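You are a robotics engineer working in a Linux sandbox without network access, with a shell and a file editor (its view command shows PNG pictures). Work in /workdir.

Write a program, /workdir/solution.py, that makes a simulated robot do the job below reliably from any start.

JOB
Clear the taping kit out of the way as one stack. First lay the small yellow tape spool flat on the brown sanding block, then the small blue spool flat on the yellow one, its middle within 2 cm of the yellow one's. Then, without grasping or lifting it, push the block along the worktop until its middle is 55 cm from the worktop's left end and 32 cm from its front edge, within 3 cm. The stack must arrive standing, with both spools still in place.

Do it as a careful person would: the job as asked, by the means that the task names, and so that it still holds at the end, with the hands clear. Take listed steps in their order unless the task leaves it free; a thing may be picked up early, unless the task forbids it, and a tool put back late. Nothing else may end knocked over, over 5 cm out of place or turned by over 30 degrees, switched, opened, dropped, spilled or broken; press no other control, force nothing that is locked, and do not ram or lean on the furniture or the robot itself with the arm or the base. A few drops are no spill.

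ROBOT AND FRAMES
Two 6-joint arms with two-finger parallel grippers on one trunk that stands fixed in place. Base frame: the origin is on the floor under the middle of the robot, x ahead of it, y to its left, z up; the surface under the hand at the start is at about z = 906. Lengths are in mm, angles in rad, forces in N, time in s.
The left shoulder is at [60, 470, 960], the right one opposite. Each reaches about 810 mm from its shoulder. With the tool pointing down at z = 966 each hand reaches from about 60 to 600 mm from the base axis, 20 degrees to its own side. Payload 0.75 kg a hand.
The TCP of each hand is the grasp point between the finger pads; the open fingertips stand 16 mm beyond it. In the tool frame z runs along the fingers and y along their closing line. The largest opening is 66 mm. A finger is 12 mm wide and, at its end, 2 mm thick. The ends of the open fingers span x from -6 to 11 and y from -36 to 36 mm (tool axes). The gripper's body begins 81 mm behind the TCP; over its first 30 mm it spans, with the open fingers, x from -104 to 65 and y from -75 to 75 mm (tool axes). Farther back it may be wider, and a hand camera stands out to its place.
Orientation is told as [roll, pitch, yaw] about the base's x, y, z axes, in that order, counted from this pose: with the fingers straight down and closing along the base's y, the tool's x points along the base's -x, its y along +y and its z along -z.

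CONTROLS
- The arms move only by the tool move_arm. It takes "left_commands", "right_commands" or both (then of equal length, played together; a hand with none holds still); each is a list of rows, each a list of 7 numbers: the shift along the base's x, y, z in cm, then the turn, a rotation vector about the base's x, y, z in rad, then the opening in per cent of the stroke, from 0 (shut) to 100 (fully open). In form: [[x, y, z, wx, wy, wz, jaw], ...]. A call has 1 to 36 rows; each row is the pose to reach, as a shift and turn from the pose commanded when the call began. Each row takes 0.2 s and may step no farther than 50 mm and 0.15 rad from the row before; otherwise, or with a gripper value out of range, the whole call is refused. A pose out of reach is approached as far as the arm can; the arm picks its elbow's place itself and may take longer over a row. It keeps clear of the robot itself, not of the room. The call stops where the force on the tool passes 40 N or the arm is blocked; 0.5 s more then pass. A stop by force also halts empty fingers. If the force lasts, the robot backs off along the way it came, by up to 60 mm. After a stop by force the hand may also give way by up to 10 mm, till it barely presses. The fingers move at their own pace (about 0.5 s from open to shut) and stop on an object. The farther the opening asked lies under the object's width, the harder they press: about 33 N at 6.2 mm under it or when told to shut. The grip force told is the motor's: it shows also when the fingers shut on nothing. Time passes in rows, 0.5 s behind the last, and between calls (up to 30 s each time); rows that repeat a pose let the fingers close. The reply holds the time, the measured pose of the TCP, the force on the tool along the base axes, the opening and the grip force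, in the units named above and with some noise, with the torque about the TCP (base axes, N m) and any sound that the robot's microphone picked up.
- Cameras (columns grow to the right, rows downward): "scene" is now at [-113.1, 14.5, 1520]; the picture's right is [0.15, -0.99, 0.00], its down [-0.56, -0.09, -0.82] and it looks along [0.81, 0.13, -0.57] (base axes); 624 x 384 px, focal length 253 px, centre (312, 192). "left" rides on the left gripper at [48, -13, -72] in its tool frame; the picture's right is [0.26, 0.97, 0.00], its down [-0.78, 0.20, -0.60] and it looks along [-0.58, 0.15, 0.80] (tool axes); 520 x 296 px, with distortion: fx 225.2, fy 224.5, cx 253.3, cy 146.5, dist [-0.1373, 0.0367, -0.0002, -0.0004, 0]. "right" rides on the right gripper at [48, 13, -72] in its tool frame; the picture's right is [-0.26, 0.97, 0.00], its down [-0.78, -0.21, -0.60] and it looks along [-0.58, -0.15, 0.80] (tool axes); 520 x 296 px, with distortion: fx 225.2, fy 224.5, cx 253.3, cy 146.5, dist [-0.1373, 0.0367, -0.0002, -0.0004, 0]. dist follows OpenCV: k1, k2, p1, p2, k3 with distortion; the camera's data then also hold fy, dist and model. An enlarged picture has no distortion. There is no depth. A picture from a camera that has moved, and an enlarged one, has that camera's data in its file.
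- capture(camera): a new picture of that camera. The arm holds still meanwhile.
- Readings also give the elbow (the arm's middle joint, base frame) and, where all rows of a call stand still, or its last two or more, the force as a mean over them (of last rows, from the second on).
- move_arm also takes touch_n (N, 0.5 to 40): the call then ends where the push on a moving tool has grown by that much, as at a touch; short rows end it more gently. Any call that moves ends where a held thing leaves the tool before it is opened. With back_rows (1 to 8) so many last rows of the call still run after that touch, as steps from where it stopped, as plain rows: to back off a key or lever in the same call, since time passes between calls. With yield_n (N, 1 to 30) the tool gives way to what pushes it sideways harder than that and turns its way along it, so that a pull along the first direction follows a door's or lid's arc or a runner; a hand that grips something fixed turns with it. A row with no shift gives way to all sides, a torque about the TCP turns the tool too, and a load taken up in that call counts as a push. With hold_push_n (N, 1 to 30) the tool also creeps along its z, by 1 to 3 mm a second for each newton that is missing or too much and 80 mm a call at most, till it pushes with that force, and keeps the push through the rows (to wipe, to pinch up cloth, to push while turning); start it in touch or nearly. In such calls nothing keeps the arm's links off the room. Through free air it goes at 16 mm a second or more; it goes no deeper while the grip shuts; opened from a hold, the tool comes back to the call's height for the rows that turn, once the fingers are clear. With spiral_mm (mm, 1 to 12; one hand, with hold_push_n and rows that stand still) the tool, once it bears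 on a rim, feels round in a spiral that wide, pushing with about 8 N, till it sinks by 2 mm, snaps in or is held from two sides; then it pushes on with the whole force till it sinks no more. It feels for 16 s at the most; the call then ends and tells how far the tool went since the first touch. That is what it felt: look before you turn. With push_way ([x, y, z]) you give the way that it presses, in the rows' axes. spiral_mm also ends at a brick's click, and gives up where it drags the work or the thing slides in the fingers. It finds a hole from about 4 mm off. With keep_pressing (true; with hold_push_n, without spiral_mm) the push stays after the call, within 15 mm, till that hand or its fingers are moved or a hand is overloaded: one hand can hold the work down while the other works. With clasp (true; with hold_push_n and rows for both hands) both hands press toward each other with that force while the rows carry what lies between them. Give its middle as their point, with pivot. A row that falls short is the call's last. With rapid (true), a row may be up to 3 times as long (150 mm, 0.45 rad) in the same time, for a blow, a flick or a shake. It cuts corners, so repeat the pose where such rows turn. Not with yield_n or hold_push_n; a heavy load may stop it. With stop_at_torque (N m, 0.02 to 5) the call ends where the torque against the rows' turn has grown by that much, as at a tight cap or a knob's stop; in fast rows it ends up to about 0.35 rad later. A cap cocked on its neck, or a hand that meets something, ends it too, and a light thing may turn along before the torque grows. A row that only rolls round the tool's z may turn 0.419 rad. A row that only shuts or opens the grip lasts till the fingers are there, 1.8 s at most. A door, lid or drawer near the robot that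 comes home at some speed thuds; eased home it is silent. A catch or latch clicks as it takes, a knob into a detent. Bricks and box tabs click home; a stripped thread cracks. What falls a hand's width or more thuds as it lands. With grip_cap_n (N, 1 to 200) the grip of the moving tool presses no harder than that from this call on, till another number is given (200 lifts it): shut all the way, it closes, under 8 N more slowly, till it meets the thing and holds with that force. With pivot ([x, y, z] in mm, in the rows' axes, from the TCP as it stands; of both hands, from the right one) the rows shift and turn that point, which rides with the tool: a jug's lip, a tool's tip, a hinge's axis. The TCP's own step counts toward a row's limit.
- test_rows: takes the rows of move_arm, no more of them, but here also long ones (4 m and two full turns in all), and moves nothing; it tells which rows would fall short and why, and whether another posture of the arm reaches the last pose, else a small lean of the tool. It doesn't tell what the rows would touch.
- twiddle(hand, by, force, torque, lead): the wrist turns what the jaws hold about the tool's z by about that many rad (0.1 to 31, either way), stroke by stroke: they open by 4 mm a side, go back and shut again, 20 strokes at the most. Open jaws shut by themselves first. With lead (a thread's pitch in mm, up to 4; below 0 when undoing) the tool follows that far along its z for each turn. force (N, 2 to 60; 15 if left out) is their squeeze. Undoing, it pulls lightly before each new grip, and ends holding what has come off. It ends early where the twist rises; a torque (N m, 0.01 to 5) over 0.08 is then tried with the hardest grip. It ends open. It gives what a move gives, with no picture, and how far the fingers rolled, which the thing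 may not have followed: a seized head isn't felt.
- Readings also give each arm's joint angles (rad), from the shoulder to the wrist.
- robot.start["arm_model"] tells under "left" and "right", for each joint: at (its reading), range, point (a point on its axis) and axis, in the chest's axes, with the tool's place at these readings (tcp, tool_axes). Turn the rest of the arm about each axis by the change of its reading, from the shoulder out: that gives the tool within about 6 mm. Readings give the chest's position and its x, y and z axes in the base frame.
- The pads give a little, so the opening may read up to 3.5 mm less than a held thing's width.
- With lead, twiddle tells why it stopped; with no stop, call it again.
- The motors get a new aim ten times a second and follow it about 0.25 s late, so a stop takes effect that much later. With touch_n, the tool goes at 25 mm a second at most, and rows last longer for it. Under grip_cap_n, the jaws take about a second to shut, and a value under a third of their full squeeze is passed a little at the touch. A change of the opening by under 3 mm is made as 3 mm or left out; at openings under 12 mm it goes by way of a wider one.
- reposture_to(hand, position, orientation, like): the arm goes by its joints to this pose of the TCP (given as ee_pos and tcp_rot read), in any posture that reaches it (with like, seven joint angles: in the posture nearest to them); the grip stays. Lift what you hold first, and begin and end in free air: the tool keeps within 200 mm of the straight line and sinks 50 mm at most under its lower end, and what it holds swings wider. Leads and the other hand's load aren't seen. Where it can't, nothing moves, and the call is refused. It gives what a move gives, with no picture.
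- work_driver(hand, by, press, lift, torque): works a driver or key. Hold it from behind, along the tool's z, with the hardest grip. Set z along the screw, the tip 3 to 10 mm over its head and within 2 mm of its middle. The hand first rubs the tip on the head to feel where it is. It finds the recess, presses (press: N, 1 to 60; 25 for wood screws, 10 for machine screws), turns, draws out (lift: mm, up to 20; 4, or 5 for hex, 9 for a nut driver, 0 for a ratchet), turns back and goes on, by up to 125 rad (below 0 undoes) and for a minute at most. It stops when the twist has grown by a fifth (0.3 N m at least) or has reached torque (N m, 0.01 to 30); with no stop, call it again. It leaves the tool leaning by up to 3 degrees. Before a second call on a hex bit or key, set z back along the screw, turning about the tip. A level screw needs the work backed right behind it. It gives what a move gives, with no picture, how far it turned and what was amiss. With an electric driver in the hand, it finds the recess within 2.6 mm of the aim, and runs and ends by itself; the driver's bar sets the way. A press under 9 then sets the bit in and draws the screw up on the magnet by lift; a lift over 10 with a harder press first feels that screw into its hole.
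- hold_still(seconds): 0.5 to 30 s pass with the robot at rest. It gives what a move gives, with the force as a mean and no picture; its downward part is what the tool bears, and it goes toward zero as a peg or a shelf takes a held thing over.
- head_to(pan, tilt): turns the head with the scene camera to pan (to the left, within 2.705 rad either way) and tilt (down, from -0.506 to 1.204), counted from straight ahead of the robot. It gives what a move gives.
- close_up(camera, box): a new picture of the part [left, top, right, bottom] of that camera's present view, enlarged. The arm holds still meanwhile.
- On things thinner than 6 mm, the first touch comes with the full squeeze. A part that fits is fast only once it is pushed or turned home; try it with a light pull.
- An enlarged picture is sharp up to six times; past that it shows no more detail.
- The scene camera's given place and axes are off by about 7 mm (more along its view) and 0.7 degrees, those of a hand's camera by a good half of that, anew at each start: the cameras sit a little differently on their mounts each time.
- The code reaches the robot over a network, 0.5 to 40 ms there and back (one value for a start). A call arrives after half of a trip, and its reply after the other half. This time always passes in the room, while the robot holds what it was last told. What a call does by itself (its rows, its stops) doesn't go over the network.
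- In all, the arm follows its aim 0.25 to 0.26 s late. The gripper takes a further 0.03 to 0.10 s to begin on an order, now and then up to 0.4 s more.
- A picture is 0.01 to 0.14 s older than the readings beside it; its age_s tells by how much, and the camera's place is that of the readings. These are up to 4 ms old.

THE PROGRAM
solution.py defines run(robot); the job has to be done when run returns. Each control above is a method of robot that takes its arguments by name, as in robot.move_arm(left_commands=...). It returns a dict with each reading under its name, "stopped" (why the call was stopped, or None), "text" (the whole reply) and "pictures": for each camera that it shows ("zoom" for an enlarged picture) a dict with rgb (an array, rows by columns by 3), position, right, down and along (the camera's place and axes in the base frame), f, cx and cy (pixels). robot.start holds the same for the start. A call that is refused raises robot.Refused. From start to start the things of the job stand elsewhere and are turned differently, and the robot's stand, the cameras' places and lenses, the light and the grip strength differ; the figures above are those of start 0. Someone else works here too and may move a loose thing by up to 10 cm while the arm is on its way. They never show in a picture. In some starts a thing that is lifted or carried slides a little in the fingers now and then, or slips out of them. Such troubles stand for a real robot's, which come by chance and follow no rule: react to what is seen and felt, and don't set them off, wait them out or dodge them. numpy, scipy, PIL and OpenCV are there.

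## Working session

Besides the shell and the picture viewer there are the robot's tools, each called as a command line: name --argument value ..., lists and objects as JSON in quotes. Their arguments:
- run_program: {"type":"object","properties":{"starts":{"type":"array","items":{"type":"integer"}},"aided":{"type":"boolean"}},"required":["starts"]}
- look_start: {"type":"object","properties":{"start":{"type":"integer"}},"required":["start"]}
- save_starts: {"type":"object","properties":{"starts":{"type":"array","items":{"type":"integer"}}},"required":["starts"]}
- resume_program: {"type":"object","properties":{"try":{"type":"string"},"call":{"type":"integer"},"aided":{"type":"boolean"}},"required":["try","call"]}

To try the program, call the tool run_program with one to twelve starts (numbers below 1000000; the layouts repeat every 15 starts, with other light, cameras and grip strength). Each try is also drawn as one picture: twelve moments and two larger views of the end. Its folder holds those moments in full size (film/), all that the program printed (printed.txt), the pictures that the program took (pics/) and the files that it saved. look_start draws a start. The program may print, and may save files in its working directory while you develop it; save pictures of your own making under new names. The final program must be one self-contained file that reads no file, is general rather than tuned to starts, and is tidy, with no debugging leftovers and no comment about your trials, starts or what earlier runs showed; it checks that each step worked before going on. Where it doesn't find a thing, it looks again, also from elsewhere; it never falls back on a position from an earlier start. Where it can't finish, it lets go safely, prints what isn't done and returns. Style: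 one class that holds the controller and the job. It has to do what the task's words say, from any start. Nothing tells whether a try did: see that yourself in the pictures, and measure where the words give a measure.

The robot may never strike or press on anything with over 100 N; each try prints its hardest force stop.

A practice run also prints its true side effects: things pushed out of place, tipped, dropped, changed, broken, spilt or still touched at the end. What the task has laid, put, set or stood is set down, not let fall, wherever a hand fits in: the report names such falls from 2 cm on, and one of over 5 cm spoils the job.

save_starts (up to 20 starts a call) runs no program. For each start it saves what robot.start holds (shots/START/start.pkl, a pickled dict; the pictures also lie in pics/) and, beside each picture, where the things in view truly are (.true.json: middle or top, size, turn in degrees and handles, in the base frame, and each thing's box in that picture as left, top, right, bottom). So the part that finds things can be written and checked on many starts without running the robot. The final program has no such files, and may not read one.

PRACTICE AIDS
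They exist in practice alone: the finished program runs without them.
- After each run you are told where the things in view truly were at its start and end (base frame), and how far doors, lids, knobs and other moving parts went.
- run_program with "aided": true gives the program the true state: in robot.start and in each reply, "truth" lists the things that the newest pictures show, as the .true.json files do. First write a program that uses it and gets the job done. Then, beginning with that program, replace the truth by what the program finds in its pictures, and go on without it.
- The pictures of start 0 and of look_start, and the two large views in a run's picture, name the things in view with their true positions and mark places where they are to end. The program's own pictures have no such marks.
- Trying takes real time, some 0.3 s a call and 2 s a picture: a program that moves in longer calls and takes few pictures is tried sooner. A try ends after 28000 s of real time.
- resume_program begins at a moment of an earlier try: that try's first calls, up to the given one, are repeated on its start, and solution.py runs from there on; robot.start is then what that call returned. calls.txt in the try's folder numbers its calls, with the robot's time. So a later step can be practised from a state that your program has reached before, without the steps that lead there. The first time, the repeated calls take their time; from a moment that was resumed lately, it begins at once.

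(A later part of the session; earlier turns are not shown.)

```bash
cd /workdir && cp dev/main.py solution.py && cmp dev/main.py dev/main_029.py; wc -l solution.py && cat solution.py
```

```text
1158 solution.py
"""Stack the two tape spools on the sanding block, then push the stack to its place.

The head camera tells where the things and the worktop's edges are.  Each grasp, set-down and
push is steered by the hand's own camera, which is calibrated against the fingertips and against
the level tops of the things.  Lengths are in mm and angles in rad.  The pose of a thing is the
middle of its top face ("pos") with its axes as the columns of a matrix ("rot").
"""
import itertools
from types import SimpleNamespace

import cv2
import numpy as np
from scipy.ndimage import gaussian_filter1d, map_coordinates
from scipy.optimize import least_squares
from scipy.spatial.transform import Rotation

# The job and its things.
FROM_LEFT, FROM_FRONT = 550.0, 320.0
NAMES = {"yellow": "yellow spool", "blue": "blue spool", "block": "sanding block"}
SPOOLS = ("yellow", "blue")
ROUNDS = 20
TOP = 906.0
SPOOL_R, TAPE_R, HOLE_R, SPOOL_H, FLANGE = 27.0, 25.0, 12.7, 14.5, 1.0
BLOCK, BLOCK_ROUNDING = np.array([110.0, 62.0, 30.0]), 3.4
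CLUTTER_H = 58.0
LEVEL = 0.12
SLANTS = (0.35, 0.75, 1.0, 1.2, 1.35)

# Hue range and least saturation of each thing and of a sheen on it, and the mix of R, G, B that sets it off.
HUES = {"yellow": (36, 66, 0.48), "blue": (200, 245, 0.35), "block": (12, 36, 0.3)}
SHEEN = 0.25
TINTS = {"yellow": (-0.5, 1.5, -1.0), "blue": (-0.7, -0.3, 1.0), "block": (1.0, 0.0, -1.0),
         "tape": (0.0, 0.0, 1.0), "fingers": (-0.33, -0.34, -0.33)}

# The robot.  Points of the hand are given in the tool frame.
UP = np.array([0.0, 0.0, 1.0])
TOOL_DOWN = np.diag([-1.0, 1.0, -1.0])
JOINTS = [0, 1, 3, 4, 5, 6]
GRIP = np.array([3.0, 0.0, 10.0])
TIP_NEAR, TIP_FAR = np.array([8.3, 0.0, 16.0]), np.array([-1.3, 0.0, 16.0])
HAND_SIGHT = np.array([-0.35, 0.0, 0.94])
OPEN, SHUT = 100.0, 0.0
SQUEEZE = 18.0
WRIST_REACH = 572.0
PITCHES = (0.15, 0.3, 0.42, 0.52, 0.6)
PARKS = (((230.0, 470.0, 1120.0), 0.0), ((400.0, 490.0, 1230.0), 0.5))
HEAD_TURNS = ((0.0, 0.0), (-0.55, 0.0), (0.55, 0.0), (0.0, 0.35), (0.0, -0.35))

# Distances of the work.
LOOK_BACK = 105.0
TIP_CLEARANCE = 3.0
CARRY_CLEARANCE = 13.0
PUSH_HEIGHT, PUSH_RUN_UP, STROKE, LAST_STRETCH = 14.0, 14.0, 38.0, 34.0
PUSH_SLEWS, PUSH_PITCHES = (0.26, 0.7, 1.1, 1.5, 1.9), (0.55, 0.65)
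FRICTION_RADIUS, STEERING_ANGLE, STEERING_LENGTH = 19.0, 0.45, 60.0


def unit(v):
    return v / np.linalg.norm(v, axis=-1, keepdims=True)


def turn(vector):
    return Rotation.from_rotvec(vector).as_matrix()


def turn_vector(matrix):
    return Rotation.from_matrix(matrix).as_rotvec()


def angle_between(a, b):
    return np.linalg.norm(turn_vector(a @ b.T))


def level_turn(normal):
    """The least turn that stands this normal upright."""
    return Rotation.align_vectors([UP], [normal])[0].as_matrix()


def heading(yaw):
    return np.array([np.cos(yaw), np.sin(yaw), 0.0])


def bearing(v):
    return np.arctan2(v[1], v[0])


def wrap(angle, period=2 * np.pi):
    return (angle + period / 2) % period - period / 2


def apart(a, b):
    """Distance along the worktop."""
    return np.linalg.norm((np.asarray(a) - b)[..., :2], axis=-1)


def tool_rot(yaw, pitch):
    """Tool axes with the fingers leaning forward by pitch, toward yaw."""
    return turn(yaw * UP) @ turn([0.0, -pitch, 0.0]) @ TOOL_DOWN


def yaw_and_pitch(rot):
    return bearing(-rot[:, 0]), np.arcsin(-rot[2, 0])


def thing(kind, pos, rot=np.eye(3)):
    return SimpleNamespace(kind=kind, pos=np.array(pos, float), rot=rot)


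def tilt_of(item):
    return np.arccos(np.clip(item.rot[2, 2], -1, 1))


# ---------------------------------------------------------------- arm model

def forward(arm, q):
    """TCP, tool axes, and the axis and a point of each joint."""
    rot, shift, axes, points = np.eye(3), np.zeros(3), [], []
    turns = turn(arm.axes * (q - arm.zero)[:, None])
    for axis, point, step in zip(arm.axes, arm.points, turns):
        axes.append(rot @ axis)
        points.append(rot @ point + shift)
        shift = shift + rot @ (point - step @ point)
        rot = rot @ step
    return rot @ arm.tcp + shift, rot @ arm.tool, np.array(axes), np.array(points)


def inverse(arm, pos, rot, q):
    for _ in range(40):
        tcp, tool, axes, points = forward(arm, q)
        error = np.r_[pos - tcp, 200 * turn_vector(rot @ tool.T)]
        if np.linalg.norm(error) < 0.02:
            break
        jac = np.vstack([np.cross(axes, tcp - points).T, 200 * axes.T])
        step = np.linalg.solve(jac.T @ jac + 9 * np.eye(6), jac.T @ error)
        q = q + step / max(1.0, np.abs(step).max() / 0.2)
    return q


def command_for(arm, q, drag):
    """The pose to command so that the soft joints come to rest at q.

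    drag tells for each joint, from -1 to 1, which way it was last driven against its friction.
    """
    points = forward(arm, q)[3]
    lever = 0.6 * apart(points[4], points[1]) + 0.4 * apart(points[2], points[1]) + 15
    friction = np.array([3.0, 10.2 + 0.025 * lever, 7.0, 2.4, 3.5, 2.5])
    sag = np.array([0.0, -0.055 * lever, 0.0, 0.0, 0.0, 0.0])
    return forward(arm, q + (drag * friction + sag) / 1000)[:2]


def hand_points():
    """Points on the open fingers, the camera and the front of the gripper's body."""
    fingers = [(x, side * y, 16 - s) for s in range(0, 71, 7) for side in (-1, 1)
               for x in (-2 - 0.3 * s, 9 + 0.22 * s) for y in (33, 36 + 0.45 * s)]
    body = itertools.product((-104, -60, -20, 25, 65), range(-75, 76, 25), [-81])
    return np.array([*fingers, *body, (55, -20, -70), (55, 20, -70)]) - GRIP


def shut_finger_points():
    """Points on the four edges of the shut fingers, the tips' far corners first."""
    return np.array([tip + (taper * s, side * (2.7 + 0.45 * s), -s) for s in range(0, 71, 2)
                     for tip, taper in ((TIP_FAR, -0.33), (TIP_NEAR, 0.22)) for side in (-1, 1)]) - GRIP


def columns(item):
    """Points that cover the top of a thing."""
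    if item.kind == "block":
        grid = itertools.product(np.linspace(-0.5, 0.5, 15), np.linspace(-0.5, 0.5, 9), [0])
        local = np.array(list(grid)) * BLOCK
    else:
        local = np.array([r * heading(a) for r in (10, 19, SPOOL_R) for a in np.arange(24) * np.pi / 12])
    return item.pos + local @ item.rot.T


def clearance(points, tops):
    """Least distance of the points from upright columns with these tops."""
    gap = points[:, None] - tops[None]
    gap[..., 2] = np.maximum(gap[..., 2], 0)
    return np.linalg.norm(gap, axis=-1).min(initial=1e3)


# ---------------------------------------------------------------- pictures

def camera_axes(picture):
    return Rotation.from_matrix([picture["right"], picture["down"], picture["along"]]).as_matrix()


def touching(mask, seeds):
    """The connected parts of the mask that hold a seed."""
    labels = cv2.connectedComponents(mask.astype(np.uint8))[1]
    return np.isin(labels, labels[mask & seeds])


def make_view(picture, pos, axes, camera="scene"):
    """A picture, white-balanced on its bright grey parts, with the camera at this pose."""
    rgb = picture["rgb"].astype(np.float32)
    bright = rgb.max(axis=2)
    grey = (bright - rgb.min(axis=2) < 0.27 * bright) & (bright > np.percentile(bright, 60))
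    rgb /= np.median(rgb[grey], axis=0) if grey.sum() > 100 else 160.0
    hue, sat, value = cv2.split(cv2.cvtColor(cv2.GaussianBlur(rgb, (0, 0), 0.8), cv2.COLOR_RGB2HSV))
    masks = {kind: touching((hue > low) & (hue < high) & (sat > SHEEN) & (value > 0.2), sat > least)
             for kind, (low, high, least) in HUES.items()}
    border = np.pad(np.zeros(np.subtract(hue.shape, 2), bool), 1, constant_values=True)
    masks["fingers"] = touching((value < 0.42) & (sat < 0.35) | (value < 0.12), border)
    masks["coloured"] = (sat > 0.35) & (value > 0.2)
    masks["tape"] = (sat < 0.3) & (value > 0.4)
    return SimpleNamespace(
        pos=pos, axes=axes, camera=camera, rgb=rgb, masks=masks, size=np.array(rgb.shape[1::-1]),
        focal=np.array([picture["f"], picture.get("fy", picture["f"])]),
        centre=np.array([picture["cx"], picture["cy"]]) - 0.5, dist=picture.get("dist", (0.0, 0.0)))


def distortion(view, xy):
    r2 = np.minimum((xy ** 2).sum(axis=-1, keepdims=True), 4.0)
    return 1 + view.dist[0] * r2 + view.dist[1] * r2 ** 2


def project(view, points):
    local = (points - view.pos) @ view.axes.T
    xy = local[..., :2] / np.maximum(local[..., 2:], 1.0)
    return view.centre + view.focal * xy * distortion(view, xy)


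def on_plane(view, pixels, z):
    seen = xy = (pixels - view.centre) / view.focal
    for _ in range(10):
        xy = seen / distortion(view, xy)
    rays = np.concatenate([xy, np.ones_like(xy[..., :1])], axis=-1) @ view.axes
    return view.pos + rays * (z - view.pos[2]) / np.minimum(rays[..., 2:], -1e-3)


def at_height(eye, point, z):
    """The point moved along the line of sight to this height."""
    return eye + (point - eye) * (z - eye[2]) / (point[..., 2:] - eye[2])


def sample(image, pixels, outside=0.0, order=1):
    return map_coordinates(np.asarray(image, np.float32), [pixels[..., 1], pixels[..., 0]],
                           order=order, cval=outside)


def covered(view, items, margin):
    """The mask of the robot's dark parts and of these things, grown by margin pixels."""
    mask = view.masks["fingers"].astype(np.uint8)
    for item in items:
        top = columns(item)
        height = BLOCK[2] if item.kind == "block" else SPOOL_H
        pixels = project(view, np.vstack([top, top - height * item.rot[:, 2]]))
        cv2.fillConvexPoly(mask, cv2.convexHull(pixels.round().astype(np.int32)), 1)
    return cv2.dilate(mask, np.ones((2 * margin + 1,) * 2, np.uint8)) > 0


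def spool_outline(eye):
    """Edge points with their tangents, outward directions and whether they are on the face in view."""
    if eye[2] < -SPOOL_H / 2:
        points, *rest = spool_outline(eye * (1, 1, -1) - SPOOL_H * UP)
        return points * (1, 1, -1) - SPOOL_H * UP, *rest
    out = np.array([heading(a) for a in np.arange(72) * np.pi / 36])
    along = np.cross(UP, out)
    upper = SPOOL_R * out - FLANGE * np.outer(out @ eye > SPOOL_R, UP)
    lower = SPOOL_R * out - SPOOL_H * UP
    crossing = lower + (eye - lower) * SPOOL_H / (max(eye[2], 1.0) + SPOOL_H)
    seen = (apart(crossing, 0) > SPOOL_R + 2.5) & (out @ heading(bearing(eye)) > -0.2)
    points = np.vstack([upper, HOLE_R * out[::2], lower[seen]])
    return (points, np.vstack([along, along[::2], along[seen]]),
            np.vstack([out, -out[::2], out[seen]]), np.arange(len(points)) < 108)


def tape_outline(eye):
    """The foot of the white tape on a spool, as far as it faces the eye."""
    out = np.array([heading(bearing(eye) + a) for a in np.linspace(-1.3, 1.3, 53)])
    return TAPE_R * out + (FLANGE - SPOOL_H) * UP, np.cross(UP, out), out, np.ones(len(out), bool)


def block_outline(eye):
    middle = -BLOCK[2] / 2 * UP
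    eye, half, rows = eye - middle, BLOCK / 2 - BLOCK_ROUNDING, []
    for (k, i, j), si, sj in itertools.product(((0, 1, 2), (1, 0, 2), (2, 0, 1)), (-1, 1), (-1, 1)):
        if (si * eye[i] > BLOCK[i] / 2) != (sj * eye[j] > BLOCK[j] / 2):
            along, edge = np.eye(3)[k], np.zeros(3)
            edge[[i, j]] = si * half[i], sj * half[j]
            out = unit(np.cross(along, eye - edge))
            out *= np.sign(si * out[i] + sj * out[j])
            rows += [(middle + edge + s * along + BLOCK_ROUNDING * out, along, out)
                     for s in np.arange(2 - half[k], half[k] - 1.9, 2.5)]
    return (*np.array(rows).transpose(1, 0, 2), np.ones(len(rows), bool))


def finger_outline(_eye):
    rows = []
    for side in (-1, 1):
        near, far = TIP_NEAR + (0, 33 * side, 0), TIP_FAR + (0, 33 * side, 0)
        rows += [(near + s * (far - near), far - near, (0, -side, 1)) for s in np.linspace(0.2, 0.8, 9)]
        far_edge, near_edge = np.array([-0.35, 0.1 * side, -1]), np.array([0.2, 0.44 * side, -1])
        for s in range(2, 25, 2):
            rows += [(far + s * far_edge, far_edge, (-1, -side, 0)),
                     (near + (0, 2.7 * side, 0) + s * near_edge, near_edge, (1, 0, 0))]
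    return (*np.array(rows, float).transpose(1, 0, 2), np.ones(len(rows), bool))


def seen_outline(view, kind, pos, rot):
    """Outline points in the thing's frame, their pixels, outward normals there, and the main ones."""
    outlines = {"block": block_outline, "tape": tape_outline, "fingers": finger_outline}
    points, along, out, main = outlines.get(kind, spool_outline)((view.pos - pos) @ rot)
    pixels, ahead, beside = (project(view, pos + (points + d) @ rot.T) for d in (0, 0.1 * along, 0.1 * out))
    normals = (ahead - pixels)[:, ::-1] * (1, -1)
    normals *= np.where(((beside - pixels) * normals).sum(axis=1) < 0, -1, 1)[:, None]
    return points, pixels, normals / (np.linalg.norm(normals, axis=1, keepdims=True) + 1e-9), main


def search(view, guess, turns, span, height_span, contrast):
    """The pose near the guess at which the outline best parts the thing's colour from the rest."""
    sight = unit(guess.pos - view.pos)
    distance = np.linalg.norm(guess.pos - view.pos)
    across = unit(np.cross(sight, view.axes[0]))
    step = max(3 * distance / view.focal[0], span / 14)
    side, deep = (d * np.arange(-round(span / d), round(span / d) + 1) for d in (step, 0.04 * distance))
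    shifts = np.array(list(itertools.product(side, side, deep))) @ [across, np.cross(sight, across), sight]
    shifts = shifts[np.abs(shifts[:, 2]) < height_span + step]
    best = (-np.inf,)
    for extra in turns:
        rot = turn(extra) @ guess.rot
        points, _, normals, _ = seen_outline(view, guess.kind, guess.pos, rot)
        pixels = project(view, (guess.pos + shifts)[:, None] + points[::2] @ rot.T)
        inner, outer = (sample(contrast, pixels + d * normals[::2], np.nan, 0) for d in (-2.5, 2.5))
        scores = np.nansum(inner - outer, axis=1)
        if scores.max() > best[0]:
            best = scores.max(), shifts[scores.argmax()], extra
    return np.r_[best[1], best[2], 0.0]


def locate(view, guess, span, doubt, covers=(), turns=((0, 0, 0),)):
    """Fit a thing's outline to the picture.  Gives the thing with its fit's quality, or None.

    span is how far from the guess to search; doubt is the guess's uncertainty sideways, in height,
    in tilt and, if that differs, in yaw; covers are things in front of it; turns are orientations
    to start from.
    """
    kind = guess.kind
    own = view.masks[kind]
    tint = view.rgb @ np.float32(TINTS[kind])
    hidden = np.zeros_like(own) if kind == "fingers" else covered(view, covers, 1)
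    contrast = cv2.GaussianBlur((own if kind == "fingers" else own * tint).astype(np.float32), (0, 0), 1.3)
    contrast[hidden] = np.nan
    x = search(view, guess, np.array(turns, float), span, 2 * doubt[1], contrast)
    prior = np.r_[np.zeros(3), x[3:]]
    stiffness = 1 / np.r_[np.repeat(doubt[:3], (2, 1, 2)), doubt[-1], 0.4] ** 2
    nudges = np.array([0.01] * 3 + [1e-4] * 3 + [0.01])
< truncated lines 351-867 >
...l something lies in the way."""
        point, axes = self.pose(arm)
        tops = self.obstacles(arm.held.kind) + arm.shift
        way = np.linspace(point, over, 31)
        height = max(point[2] - self.hover_point(arm, axes, 0 * UP, CARRY_CLEARANCE)[2],
                     TOP + arm.shift[2] + 5)
        needed = np.where(apart(tops[:, None], way) < 64, tops[:, 2:], height).max(axis=0, initial=height)
        if needed.max() > height + 3:
            last = max(np.argmax(needed > height + 3) - 1, 0)
            axes = turn(last / 30 * turn_vector(rot @ axes.T)) @ axes
            if apart(way[last], point) > 25:
                self.move(arm, self.hover_point(arm, axes, [*way[last, :2], height], CARRY_CLEARANCE), axes,
                          speed=80)
            self.move(arm, self.hover_point(arm, axes, [*way[last, :2], needed.max()], CARRY_CLEARANCE), axes,
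                      within=6, speed=50)
        self.check_load(arm)
        self.move(arm, self.hover_point(arm, rot, [*over[:2], needed.max()], CARRY_CLEARANCE), rot, speed=70)

    def levelled(self, arm, rot, over):
        """The tool pitched, as far as the arm allows, so that the held spool is level."""
        normal = rot @ arm.held.rot[:, 2]
        yaw, pitch = yaw_and_pitch(rot)
        level = pitch + np.arctan2(normal @ heading(yaw), normal[2])
        wanted = 0.23 + np.clip(wrap(level - 0.23, np.pi), -0.43, 0.43)
        for share in (1.0, 0.75, 0.5, 0.25):
            option = tool_rot(yaw, pitch + share * (wanted - pitch))
            if self.spare_reach(arm, [over + 10 * UP], option) > 0:
                return option
        return rot

    def lay_on(self, arm, base, rot):
        """Lay the held spool on the middle of base.  The load hides the yellow spool from the hand,
        so it is the block that is watched until the fingers open."""
        block = self.things["block"]
        seen, offset = thing("block", block.pos + arm.shift, block.rot), base.pos - block.pos

        def watch(span, doubt):
            view, spool = self.check_load(arm)
            covers = [spool] if base is block else [spool, thing(base.kind, seen.pos + offset)]
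            return self.sight(arm, view, seen, span, doubt, covers), spool

        self.carry(arm, seen.pos + offset, rot)
        for number in range(4):
            seen, spool = watch(10 if number else 18, (8, 4, 0.01, 0.06))
            aim = seen.pos + offset
            level = self.levelled(arm, rot, aim)
            if apart(spool.pos, aim) < 4.5 and angle_between(level, rot) < 0.04:
                break
            rot = level
            self.move(arm, self.hover_point(arm, rot, aim, CARRY_CLEARANCE - 3), rot, within=3, speed=50)
        for gap in (0.0, -1.0, -2.0):
            self.move(arm, self.hover_point(arm, rot, aim, gap), rot, speed=20)
            seen, spool = watch(8, (3, 3, 0.003, 0.03))
            aim = seen.pos + offset
            if self.pose(arm)[0][2] < self.hover_point(arm, rot, aim, 2.5)[2]:
                break
        self.let_go(arm)

    def lay_down(self, arm, place, rot):
        """Lay the held spool on a bare place of the worktop."""
        self.note_attempt(arm, thing(arm.held.kind, place.pos), rot)
        point = place.pos + arm.shift
        self.carry(arm, point, rot)
        self.check_load(arm)
        rot = self.levelled(arm, rot, point)
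        self.move(arm, self.hover_point(arm, rot, point, 12), rot, within=3, speed=50)
        self.move(arm, self.hover_point(arm, rot, point, -2), rot, speed=20)
        self.let_go(arm)

    def let_go(self, arm):
        self.set_jaw(arm, OPEN)
        arm.held = None
        point, rot = self.pose(arm)
        self.move(arm, point + 25 * unit(UP - rot[:, 2]), rot, speed=35)
        self.rise(arm)

    def put_aside(self, arm):
        """Free the hand of a spool that cannot go where it was meant to."""
        self.set_jaw(arm, SHUT)
        point, rot = self.pose(arm)
        if not self.holds(arm):
            return self.let_go(arm)
        self.move(arm, point + 10 * UP, rot, speed=40)
        kind, pitch = arm.held.kind, yaw_and_pitch(rot)[1]
        tops = self.obstacles(kind)
        for place in self.free_places(kind, point, block_room=200):
            cost, yaw = self.best_yaw(arm, thing(kind, place.pos + SPOOL_H * UP), pitch, tops, lift=15)
            if cost < 2:
                return self.lay_down(arm, place, tool_rot(yaw, pitch))
        raise RuntimeError(f"there is no free place for the {NAMES[kind]}")

    def shift_spool(self, spool, base=None):
        """Move a spool to a bare place; with base, to one from which it can be laid on that."""
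        plans = []
        near = spool.pos if base is None else (spool.pos + base.pos) / 2
        for place in self.free_places(spool.kind, near)[:40]:
            plan = self.plan_carry(spool, place)
            plan.place = place
            plan.cost += apart(place.pos, spool.pos) / 400
            if base is not None and np.isfinite(plan.cost):
                plan.cost += self.plan_carry(thing(spool.kind, place.pos + SPOOL_H * UP), base).cost
            plans.append(plan)
        plan = min(plans, key=lambda plan: plan.cost, default=None)
        if plan is None or np.isinf(plan.cost):
            raise RuntimeError(f"the {NAMES[spool.kind]} is out of reach")
        self.take(plan.arm, spool, plan.take)
        self.lay_down(plan.arm, plan.place, plan.lay)

    def stack(self, spool, base):
        plan = self.plan_carry(spool, base)
        if np.isinf(plan.cost) or tilt_of(spool) > 0.25:
            self.shift_spool(spool, base)
        else:
            self.take(plan.arm, spool, plan.take)
            self.lay_on(plan.arm, base, plan.lay)

    # ------------------------------------------------------------ the push

    def pushing_pose(self, arm, contact, inward, travel, tops):
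        """Tool axes and grip point at which the shut fingers touch the block there, or None.

        They point nearly straight at the side if the arm reaches so far, and else more across it.
        """
        toward = wrap(bearing(contact - arm.points[1]) - bearing(inward))
        for slew, pitch in itertools.product(PUSH_SLEWS, PUSH_PITCHES):
            rot = tool_rot(bearing(inward) + np.copysign(slew, toward), pitch)
            fingers = self.finger_shape @ rot.T
            height = fingers[0, 2] * UP
            low = fingers[fingers[:, 2] - height[2] < BLOCK[2] - PUSH_HEIGHT - 1]
            start = contact - low[np.argmax(low @ inward)] * (1, 1, 0) - height
            if (self.spare_reach(arm, [start, start + travel], rot) > 0
                    and (slew == PUSH_SLEWS[0] or clearance(start + fingers, tops) > 4)):
                return rot, start
        return None

    def spools_on(self, block):
        """The spools as they stand on the block when that has this pose."""
        old = self.things["block"]
        return [thing(kind, block.pos + block.rot @ ((self.things[kind].pos - old.pos) @ old.rot))
                for kind in SPOOLS]

    def check_stack(self, view, block):
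        """The hand's view must show the blue spool where it stood on the block."""
        expected = self.spools_on(block)[-1]
        blue = locate(view, expected, 12, (8, 8, 0.1))
        if not blue or tilt_of(blue) > 0.25 or np.linalg.norm(blue.pos - expected.pos) > 16:
            raise RuntimeError("the blue spool is not seen in its place on the stack")

    def plan_stroke(self, arm, block, goal):
        """The next stroke of the shut fingers on a side of the block, or None.

        Strokes go square to the side, so that the fingers do not rub along it, and steer by touching
        it off its middle.  A wide miss along the worktop is made up first.
        """
        way = (goal - block.pos) * (1, 1, 0)
        inland, along = heading(self.worktop_yaw), heading(self.worktop_yaw + np.pi / 2)
        faces = [(sign * block.rot[:, i], BLOCK[i] / 2, BLOCK[1 - i] / 2) for i in (0, 1) for sign in (1, -1)]
        tops = np.vstack([self.clutter + arm.shift, *map(columns, self.spools_on(block))])
        for axis in (along, inland) if abs(way @ along) > 12 + 0.3 * abs(way @ inland) else (inland, along):
            axis = axis * np.sign(way @ axis)
            if way @ axis < 5:
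                continue
            inward, depth, width = max(faces, key=lambda face: face[0] @ axis)
            length = min(STROKE * 2 * width / BLOCK[0], (way @ axis) / (inward @ axis))
            steer = np.arctan2(way @ np.cross(UP, axis), max(way @ axis, STEERING_LENGTH))
            askew = wrap(bearing(inward) - bearing(axis)) - np.clip(steer, -STEERING_ANGLE, STEERING_ANGLE)
            resistance = depth ** 2 + FRICTION_RADIUS ** 2
            offset = np.clip(askew * resistance / STEERING_LENGTH, 20 - width, width - 20)
            swing = -offset * length / resistance * UP
            lever = offset * np.cross(UP, inward) - depth * inward
            after = thing("block", block.pos + length * turn(swing / 2) @ inward, turn(swing) @ block.rot)
            contact = block.pos + lever + (PUSH_HEIGHT - BLOCK[2]) * UP
            travel = after.pos - block.pos + turn(swing) @ lever - lever
            pose = self.pushing_pose(arm, contact, inward, travel, tops)
            if pose:
                return SimpleNamespace(arm=arm, rot=pose[0], start=pose[1], inward=inward, travel=travel,
                                       after=after)
        return None

    def first_stroke(self, goal):
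        """The stroke that the push begins with, by the hand that is nearer if it can; or None."""
        block = self.things["block"]
        arms = sorted(self.arms, key=lambda arm: apart(goal, arm.points[1]))
        strokes = (self.plan_stroke(arm, thing("block", block.pos + arm.shift, block.rot), goal + arm.shift)
                   for arm in arms)
        return next(filter(None, strokes), None)

    def push(self):
        """Push one side of the block toward the goal, looking again after each stroke.  A long push
        stops short, so that the last stretch begins with a new look from the head."""
        block, inland = self.things["block"], heading(self.worktop_yaw)
        last = (self.goal - block.pos) @ inland < 2 * LAST_STRETCH
        goal = self.goal if last else self.goal - LAST_STRETCH * inland
        stroke = first = self.first_stroke(goal)
        if first is None:
            raise RuntimeError("no hand reaches a side of the block to push it from")
        arm, stand, pushed = first.arm, first.start, False
        seen = thing("block", block.pos + arm.shift, block.rot)
        higher = 15 * (len(self.attempts_at(block)) % 3)
        self.note_attempt(arm, block, first.rot)
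        for number in range(12):
            arm.jaw = OPEN
            self.move(arm, stand - 80 * stroke.rot[:, 2] + (12 + higher) * UP, stroke.rot)
            view, spools = self.hand_view(arm), self.spools_on(seen)
            if number == 0:
                seen = self.sight(arm, view, seen, 40, (30, 30, 0.08, 0.1), spools, square=True)
                self.match(arm, block, seen, 15 if last else 25)
            else:
                seen = self.sight(arm, view, seen, 24, (15, 10, 0.03, 0.2), spools)
            if pushed:
                self.check_stack(view, seen)
            stroke = self.plan_stroke(arm, seen, goal + arm.shift)
            if not stroke or stroke.inward @ first.inward < 0.7 or angle_between(stroke.rot, first.rot) > 0.9:
                break
            if angle_between(stroke.rot, self.pose(arm)[1]) > (0.2 if number else 0.05):
                stand = stroke.start
                continue
            self.set_jaw(arm, SHUT)
            run_up = stroke.start - PUSH_RUN_UP * stroke.inward
            stand, seen, pushed = stroke.start + stroke.travel, stroke.after, True
            self.move(arm, run_up - 25 * stroke.rot[:, 2], stroke.rot, speed=60)
            self.move(arm, run_up, stroke.rot, within=2, speed=40)
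            self.move(arm, stand, stroke.rot, speed=25)
            self.move(arm, stand - 12 * stroke.inward - 30 * stroke.rot[:, 2], stroke.rot, speed=50)
        self.rise(arm)

    # ------------------------------------------------------------ the job

    @staticmethod
    def lies_on(spool, base, within):
        """Whether the spool lies flat on base, that near its middle (twice that along the block)."""
        if not spool or not base:
            return False
        offset = (spool.pos - base.pos) @ base.rot
        sideways = np.hypot(offset[0] / (2 if base.kind == "block" else 1), offset[1])
        return tilt_of(spool) < LEVEL and abs(spool.pos[2] - base.pos[2] - SPOOL_H) < 3 and sideways < within

    def need(self, kind):
        if kind not in self.things:
            raise RuntimeError(f"the {NAMES[kind]} is not to be seen")
        return self.things[kind]

    def step(self):
        """Look, and do the first part of the job that is missing.  True when none is."""
        self.look()
        block, yellow, blue = self.need("block"), self.things.get("yellow"), self.things.get("blue")
        stacked, miss = self.lies_on(blue, yellow, 12), apart(block.pos, self.goal)
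        if not self.lies_on(yellow, block, 16 if stacked else 9):
            self.missing = "the spools were not stacked on the block, so the push is not finished"
            raised = blue and blue.pos[2] > TOP + 1.3 * SPOOL_H
            if raised and (not yellow or apart(blue.pos, block.pos) < 75 or apart(blue.pos, yellow.pos) < 50):
                self.shift_spool(blue)
            else:
                self.stack(self.need("yellow"), block)
        elif not stacked:
            self.missing = "the blue spool was not on the yellow one, so the push is not finished"
            self.stack(self.need("blue"), yellow)
        elif miss > 24 or (miss > 13 and self.first_stroke(self.goal)):
            self.missing = f"the stack stood {miss:.0f} mm from its place"
            self.push()
        else:
            return True
        return False

    def attempt(self, action, *arguments):
        try:
            return action(*arguments)
        except (RuntimeError, self.robot.Refused) as trouble:
            print(f"Trouble: {trouble}.")
            return False

    def free_hands(self):
        for arm in self.arms:
            if arm.held:
                self.put_aside(arm)
        self.park()

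    def work(self):
        self.free_hands()
        if self.goal is None:
            self.survey()
        return self.step()

    def run(self):
        if any(self.attempt(self.work) for _ in range(ROUNDS)):
            front, left = self.from_edges(self.things["block"].pos)
            print(f"Done: the stack stands {left:.0f} mm from the left end, {front:.0f} mm from the front.")
        else:
            self.attempt(self.free_hands)
            print(f"Not done: at the last look {self.missing}.")


def run(robot):
    TapingKitJob(robot).run()
```

```bash
cd /workdir && sed -n 349,620p solution.py
```

```text
    def pose(x):
        return guess.pos + x[:3], turn(x[3:6]) @ guess.rot

    def misfit(x):
        pos, rot = pose(x)
        return ((project(view, pos + points @ rot.T) - edges) * normals).sum(axis=1) + x[6]

    for reach in (7, 4.5, 3, 2, 2):
        points, pixels, normals, main = seen_outline(view, kind, *pose(x))
        steps = np.arange(-reach - 2, reach + 2.01, 0.25)
        profiles = sample(tint, pixels[:, None] + steps[:, None] * normals[:, None])
        fall = -4 * gaussian_filter1d(profiles, 3, axis=1, order=1)[:, 8:-8]
        peak = np.clip(fall.argmax(axis=1), 1, fall.shape[1] - 2)
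        before, at, after = (fall[np.arange(len(peak)), peak + d] for d in (-1, 0, 1))
        fine = np.clip((before - after) / np.minimum(before - 2 * at + after, -1e-9), -2, 2)
        edges = pixels + (steps[8 + peak] + fine / 8)[:, None] * normals
        free = np.all([sample(hidden, pixels + d * normals, 1.0) < 0.5 for d in (-3, 0, 3)], axis=0)
        if kind in SPOOLS:
            free &= ~main | (sample(view.masks["coloured"] & ~own, pixels - 3 * normals) < 0.5)
        usable = (free & (at > 0.02) & (at >= np.maximum(before, after))
                  & (~main | (sample(own, edges - 2.5 * normals) > 0.5)))
        if reach > 4 and (usable & main).sum() > 40:
            usable &= main
        if usable.sum() < 12:
            return None
        worth = np.where(main, 1.0, 0.5)
        for _ in range(3):
            error = misfit(x)
            jac = np.array([misfit(x + d) - error for d in np.diag(nudges)]).T / nudges
            weights = usable * worth / (1 + (4 * error / reach) ** 2) ** 2
            x = x - np.linalg.solve(jac.T @ (jac * weights[:, None]) + np.diag(stiffness),
                                    jac.T @ (weights * error) + stiffness * (x - prior))
    good = usable & (np.abs(misfit(x)) < 1.0)
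    found = thing(kind, *pose(x))
    found.quality = (worth @ good) / (worth @ free)
    return found if found.quality > 0.6 and good.sum() >= 16 else None


def locate_leaning(view, guess, covers):
    """Fit a spool that may lean any way.  Opposite slants look alike, so each side is tried apart."""
    eye, fits = unit(view.pos - guess.pos), []
    across = unit(np.cross(eye, UP))
    for sector in np.split(np.arange(20) * np.pi / 10, 5):
        normals = [turn(a * eye) @ turn(slant * across) @ eye for a in sector for slant in SLANTS]
        turns = [-turn_vector(level_turn(np.copysign(1, n[2]) * n)) for n in normals]
        fits.append(locate(view, guess, 26, (60, 60, 0.3), covers, turns))
    return max(filter(None, fits), key=lambda fit: fit.quality, default=None)


def patches(view, kind):
    """Rough poses of the patches in a wide picture that have this thing's colour and size."""
    count, labels, stats, _ = cv2.connectedComponentsWithStats(view.masks[kind].astype(np.uint8))
    least, most = (60, 175) if kind == "block" else (25, 105)
    for label in 1 + np.argsort(-stats[1:count, cv2.CC_STAT_AREA]):
        points = on_plane(view, np.argwhere(labels == label)[:, ::-1].astype(float), TOP + 25)
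        middle, sides, degrees = cv2.minAreaRect(points[:, :2].astype(np.float32))
        if len(points) >= 12 and least < max(sides) < most and 100 < middle[0] < 900:
            yaw = np.radians(degrees + 90 * (sides[1] > sides[0]))
            yield thing(kind, [*middle, TOP + 25], turn(yaw * UP))


def trace_line(view, origin, yaw, offsets, extent, slack, crease=False):
    """Points of the first long straight edge (or dark crease) that is met going out toward yaw."""
    offsets, spans = np.arange(*offsets, 1.0), np.arange(*extent, 6.0)
    grid = origin + offsets[:, None, None] * heading(yaw) + spans[:, None] * heading(yaw + np.pi / 2)
    pixels = project(view, grid)
    shade = np.log(sample(view.rgb.mean(axis=2), pixels, 1.0) + 0.02)
    blocked = sample(view.masks["coloured"] | (view.rgb.max(axis=2) < 0.3), pixels, 1.0)
    if crease:
        response = 400 * gaussian_filter1d(shade, 14, axis=0, order=2)
    else:
        response = -8 * gaussian_filter1d(shade, 2, axis=0, order=1)
    response[gaussian_filter1d(blocked, 14 if crease else 3, axis=0) > 0.02] = 0
    rows, cols = np.meshgrid(np.arange(len(offsets)), np.arange(len(spans)), indexing="ij")
    slopes = np.arange(-slack, slack, 0.005)
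    lines = np.array([np.median(map_coordinates(response, [rows + s * spans, cols], order=1), axis=1)
                      for s in slopes])
    strength = (lines if crease else np.abs(lines)).max(axis=0)
    met = np.flatnonzero(strength > max(0.025, 0.15 * strength.max()))
    if not len(met):
        return None
    row = met[0] + strength[met[0]:met[0] + (40 if crease else 10)].argmax()
    best = np.abs(lines[:, row]).argmax()
    near = np.abs(rows - row - slopes[best] * spans) < (20 if crease else 6)
    signed = np.where(near, response * np.sign(lines[best, row]), 0)
    keep = signed.max(axis=0) > 0.4 * strength[row]
    return grid[signed.argmax(axis=0), cols[0]][keep]


def fit_worktop(eye, foot, yaw, front, left, back):
    """The worktop's front left corner and yaw, with the turn and shift that set the camera right.

    The front edge and the back are parallel, the left end is square to them, and the block's foot,
    whose distance is known from its size, stands on the top.
    """
    def shift(x):
        return (TOP - eye[2] - (turn([*x[:2], 0]) @ (foot - eye))[2]) * UP

    def misfit(x):
        errors, moved = [x[:2] / 0.015], eye + shift(x)
        for points, side, offset, noise in zip((front, left, back), (0, np.pi / 2, 0), x[3:], (3, 4, 12)):
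            if points is not None:
                flat = at_height(moved, moved + (points - eye) @ turn([*x[:2], 0]).T, TOP)
                errors.append((flat @ heading(x[2] + side) - offset) / noise)
        return np.concatenate(errors)

    start = [0, 0, yaw, np.median(front @ heading(yaw)), np.median(left @ heading(yaw + np.pi / 2)),
             0 if back is None else np.median(back @ heading(yaw))]
    x = least_squares(misfit, start, loss="soft_l1", x_scale=[0.01] * 3 + [5] * 3).x
    corner = x[3] * heading(x[2]) + x[4] * heading(x[2] + np.pi / 2) + TOP * UP
    return corner, x[2], turn([*x[:2], 0]), shift(x)


class TapingKitJob:
    """The controller of head and arms, and the job.

    A step that does not work out raises RuntimeError; the job then looks anew and goes on from
    what it sees.
    """

    def __init__(self, robot):
        self.robot = robot
        self.reading = robot.start
        self.arms = [self.make_arm(name, side) for name, side in (("left", 1), ("right", -1))]
        self.gaze = (0.1, 0.8)
        self.head_pose = None
        self.head_turn, self.head_shift = np.eye(3), np.zeros(3)
        self.corner = self.worktop_yaw = self.goal = None
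        self.things = {}
        self.clutter = np.empty((0, 3))
        self.hand_shape, self.finger_shape = hand_points(), shut_finger_points()
        self.attempts = []
        self.missing = "nothing was stacked or pushed"

    def make_arm(self, name, side):
        model, picture = self.reading["arm_model"][name], self.reading["pictures"][name]
        chest, chest_axes = np.array(self.reading["chest position"]), np.array(self.reading["chest axes"])
        arm = SimpleNamespace(
            name=name, side=side, zero=np.array(model["at"])[JOINTS],
            axes=unit(np.array(model["axis"])[JOINTS] @ chest_axes),
            points=chest + np.array(model["point"])[JOINTS] @ chest_axes,
            tcp=chest + model["tcp"] @ chest_axes,
            tool=Rotation.from_matrix((model["tool_axes"] @ chest_axes).T).as_matrix(),
            drag=np.zeros(6), jaw=OPEN, held=None, parked=None, lens=None,
            twist=np.eye(3),        # from the tool's axes as read to its true ones
            shift=np.zeros(3))      # from the head camera's positions to this arm's
        tcp, rot = self.read_pose(arm)
        arm.mount_pos, arm.mount_axes = (picture["position"] - tcp) @ rot, camera_axes(picture) @ rot
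        return arm

    # ------------------------------------------------------------ moving

    def read_pose(self, arm):
        rot = Rotation.from_euler("xyz", self.reading[f"{arm.name}_tcp_rot"]).as_matrix() @ TOOL_DOWN
        return np.array(self.reading[f"{arm.name}_ee_pos"]), rot

    def pose(self, arm):
        """The grip point and the tool's true axes."""
        tcp, rot = self.read_pose(arm)
        return tcp + rot @ GRIP, rot @ arm.twist

    def play(self, arm, rows, **options):
        self.reading = self.robot.move_arm(**{f"{arm.name}_commands": rows}, **options)
        return self.reading["stopped"]

    def glide(self, arm, point, rot, speed):
        """One straight move of the grip point, with the joints' friction allowed for."""
        start, start_rot = self.pose(arm)
        swing = turn_vector(rot @ start_rot.T)
        count = int(5 * max(np.linalg.norm(point - start) / speed, np.linalg.norm(swing) / 0.35))
        shares = np.cumsum([0.5] + [1.0] * count + [0.6, 0.25])
        q = inverse(arm, *self.read_pose(arm), np.array(self.reading[f"{arm.name}_joint angles"])[JOINTS])
        commands = [command_for(arm, q, arm.drag)]
        for share in shares / shares[-1]:
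            axes = turn(share * swing) @ start_rot @ arm.twist.T
            last, q = q, inverse(arm, start + share * (point - start) - axes @ GRIP, axes, q)
            arm.drag = np.clip(arm.drag + (q - last) / 0.002, -1, 1)
            commands.append(command_for(arm, q, arm.drag))
        for first in range(0, len(commands) - 1, 36):
            base, base_rot = commands[first]
            rows = [np.r_[(p - base) / 10, turn_vector(r @ base_rot.T), arm.jaw].tolist()
                    for p, r in commands[first + 1:first + 37]]
            stopped = self.play(arm, rows)
            if stopped:
                arm.drag = np.zeros(6)
                raise RuntimeError(f"the {arm.name} arm stopped: {stopped}")

    def move(self, arm, point, rot=None, within=None, speed=100.0):
        """Move the grip point; with within, correct until it is read that near."""
        rot = self.pose(arm)[1] if rot is None else rot
        arm.parked = None
        for number in range(4):
            self.glide(arm, point, rot, speed)
            miss = np.linalg.norm(self.pose(arm)[0] - point)
            if within is None or miss <= within:
                break
            if number and miss > within + 6:
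                raise RuntimeError(f"the {arm.name} hand stays {miss:.0f} mm off its aim")

    def set_jaw(self, arm, jaw):
        arm.jaw = jaw
        self.play(arm, [[0.0] * 6 + [jaw]], grip_cap_n=SQUEEZE)

    def spare_reach(self, arm, points, rot):
        """How much farther the arm could stretch with the grip point at any of these points."""
        wrists = np.array(points) - rot @ GRIP - 200 * rot[:, 2] - arm.points[1]
        return min(WRIST_REACH - np.linalg.norm(wrists, axis=1).max(), apart(wrists, 0).min() - 120)

    def rise(self, arm):
        """Draw the empty hand back along its fingers until it is above everything."""
        point, rot = self.pose(arm)
        missing = TOP + 95 + arm.shift[2] - point[2]
        if missing > 12:
            way = unit(-rot[:, 2] + 0.3 * UP)
            self.move(arm, point + way * missing / way[2], rot, speed=70)

    def park(self, place=0):
        """Take both hands out of the head camera's way."""
        point, pitch = PARKS[place]
        for arm in self.arms:
            if arm.parked != place:
                self.rise(arm)
                arm.jaw = OPEN
                self.move(arm, np.array(point) * (1, arm.side, 1), tool_rot(0, pitch))
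                arm.parked = place

    # ------------------------------------------------------------ head camera

    def overviews(self):
        """Wide pictures from one head pose after another, then with the hands parked elsewhere."""
        for place, (pan, tilt) in itertools.product(range(len(PARKS)), HEAD_TURNS):
            self.park(place)
            pose = (self.gaze[0] + pan, self.gaze[1] + tilt)
            if pose != self.head_pose:
                self.reading = self.robot.head_to(pan=pose[0], tilt=pose[1])
                self.head_pose = pose
            picture = self.robot.capture(camera="scene")["pictures"]["scene"]
            axes = camera_axes(picture)
            yield make_view(picture, picture["position"] + self.head_shift @ axes, self.head_turn @ axes)

    def close_up(self, view, point):
        size = view.size / np.clip(np.linalg.norm(point - view.pos) / view.focal[0] * 1.6, 1, 6)
        corner = np.clip(project(view, point) - size / 2, 0, view.size - size)
        reply = self.robot.close_up(camera=view.camera, box=np.r_[corner, corner + size].tolist())
        return make_view(reply["pictures"]["zoom"], view.pos, view.axes, view.camera)

    def find(self, view, kind, covers):
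        """The thing of this kind, measured in a close-up; its height comes from its size."""
        yaws = [a * UP for a in np.arange(-0.3, 0.31, 0.06)]
        for guess in itertools.islice(patches(view, kind), 4):
            zoom = self.close_up(view, guess.pos)
            if kind == "block":
                found = locate(zoom, guess, 22, (40, 40, 0.01, 0.2), covers, yaws)
            else:
                found = locate(zoom, guess, 36, (60, 60, 0.1), covers)
                if not found or tilt_of(found) > LEVEL:
                    found = locate_leaning(zoom, guess, covers) or found
            if found and -15 < found.pos[2] - TOP < 90:
                return found
        return None

    def survey(self):
        """Measure the worktop's left end and front edge, and from them the block's goal."""
        block = next(filter(None, (self.find(view, "block", ()) for view in self.overviews())), None)
        if block is None:
            raise RuntimeError("the sanding block is not to be seen")
        self.gaze = (float(bearing(block.pos + (150, 130, 0))), 0.8)
        for view in self.overviews():
            block = self.find(view, "block", ())
            if block is None:
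                continue
```

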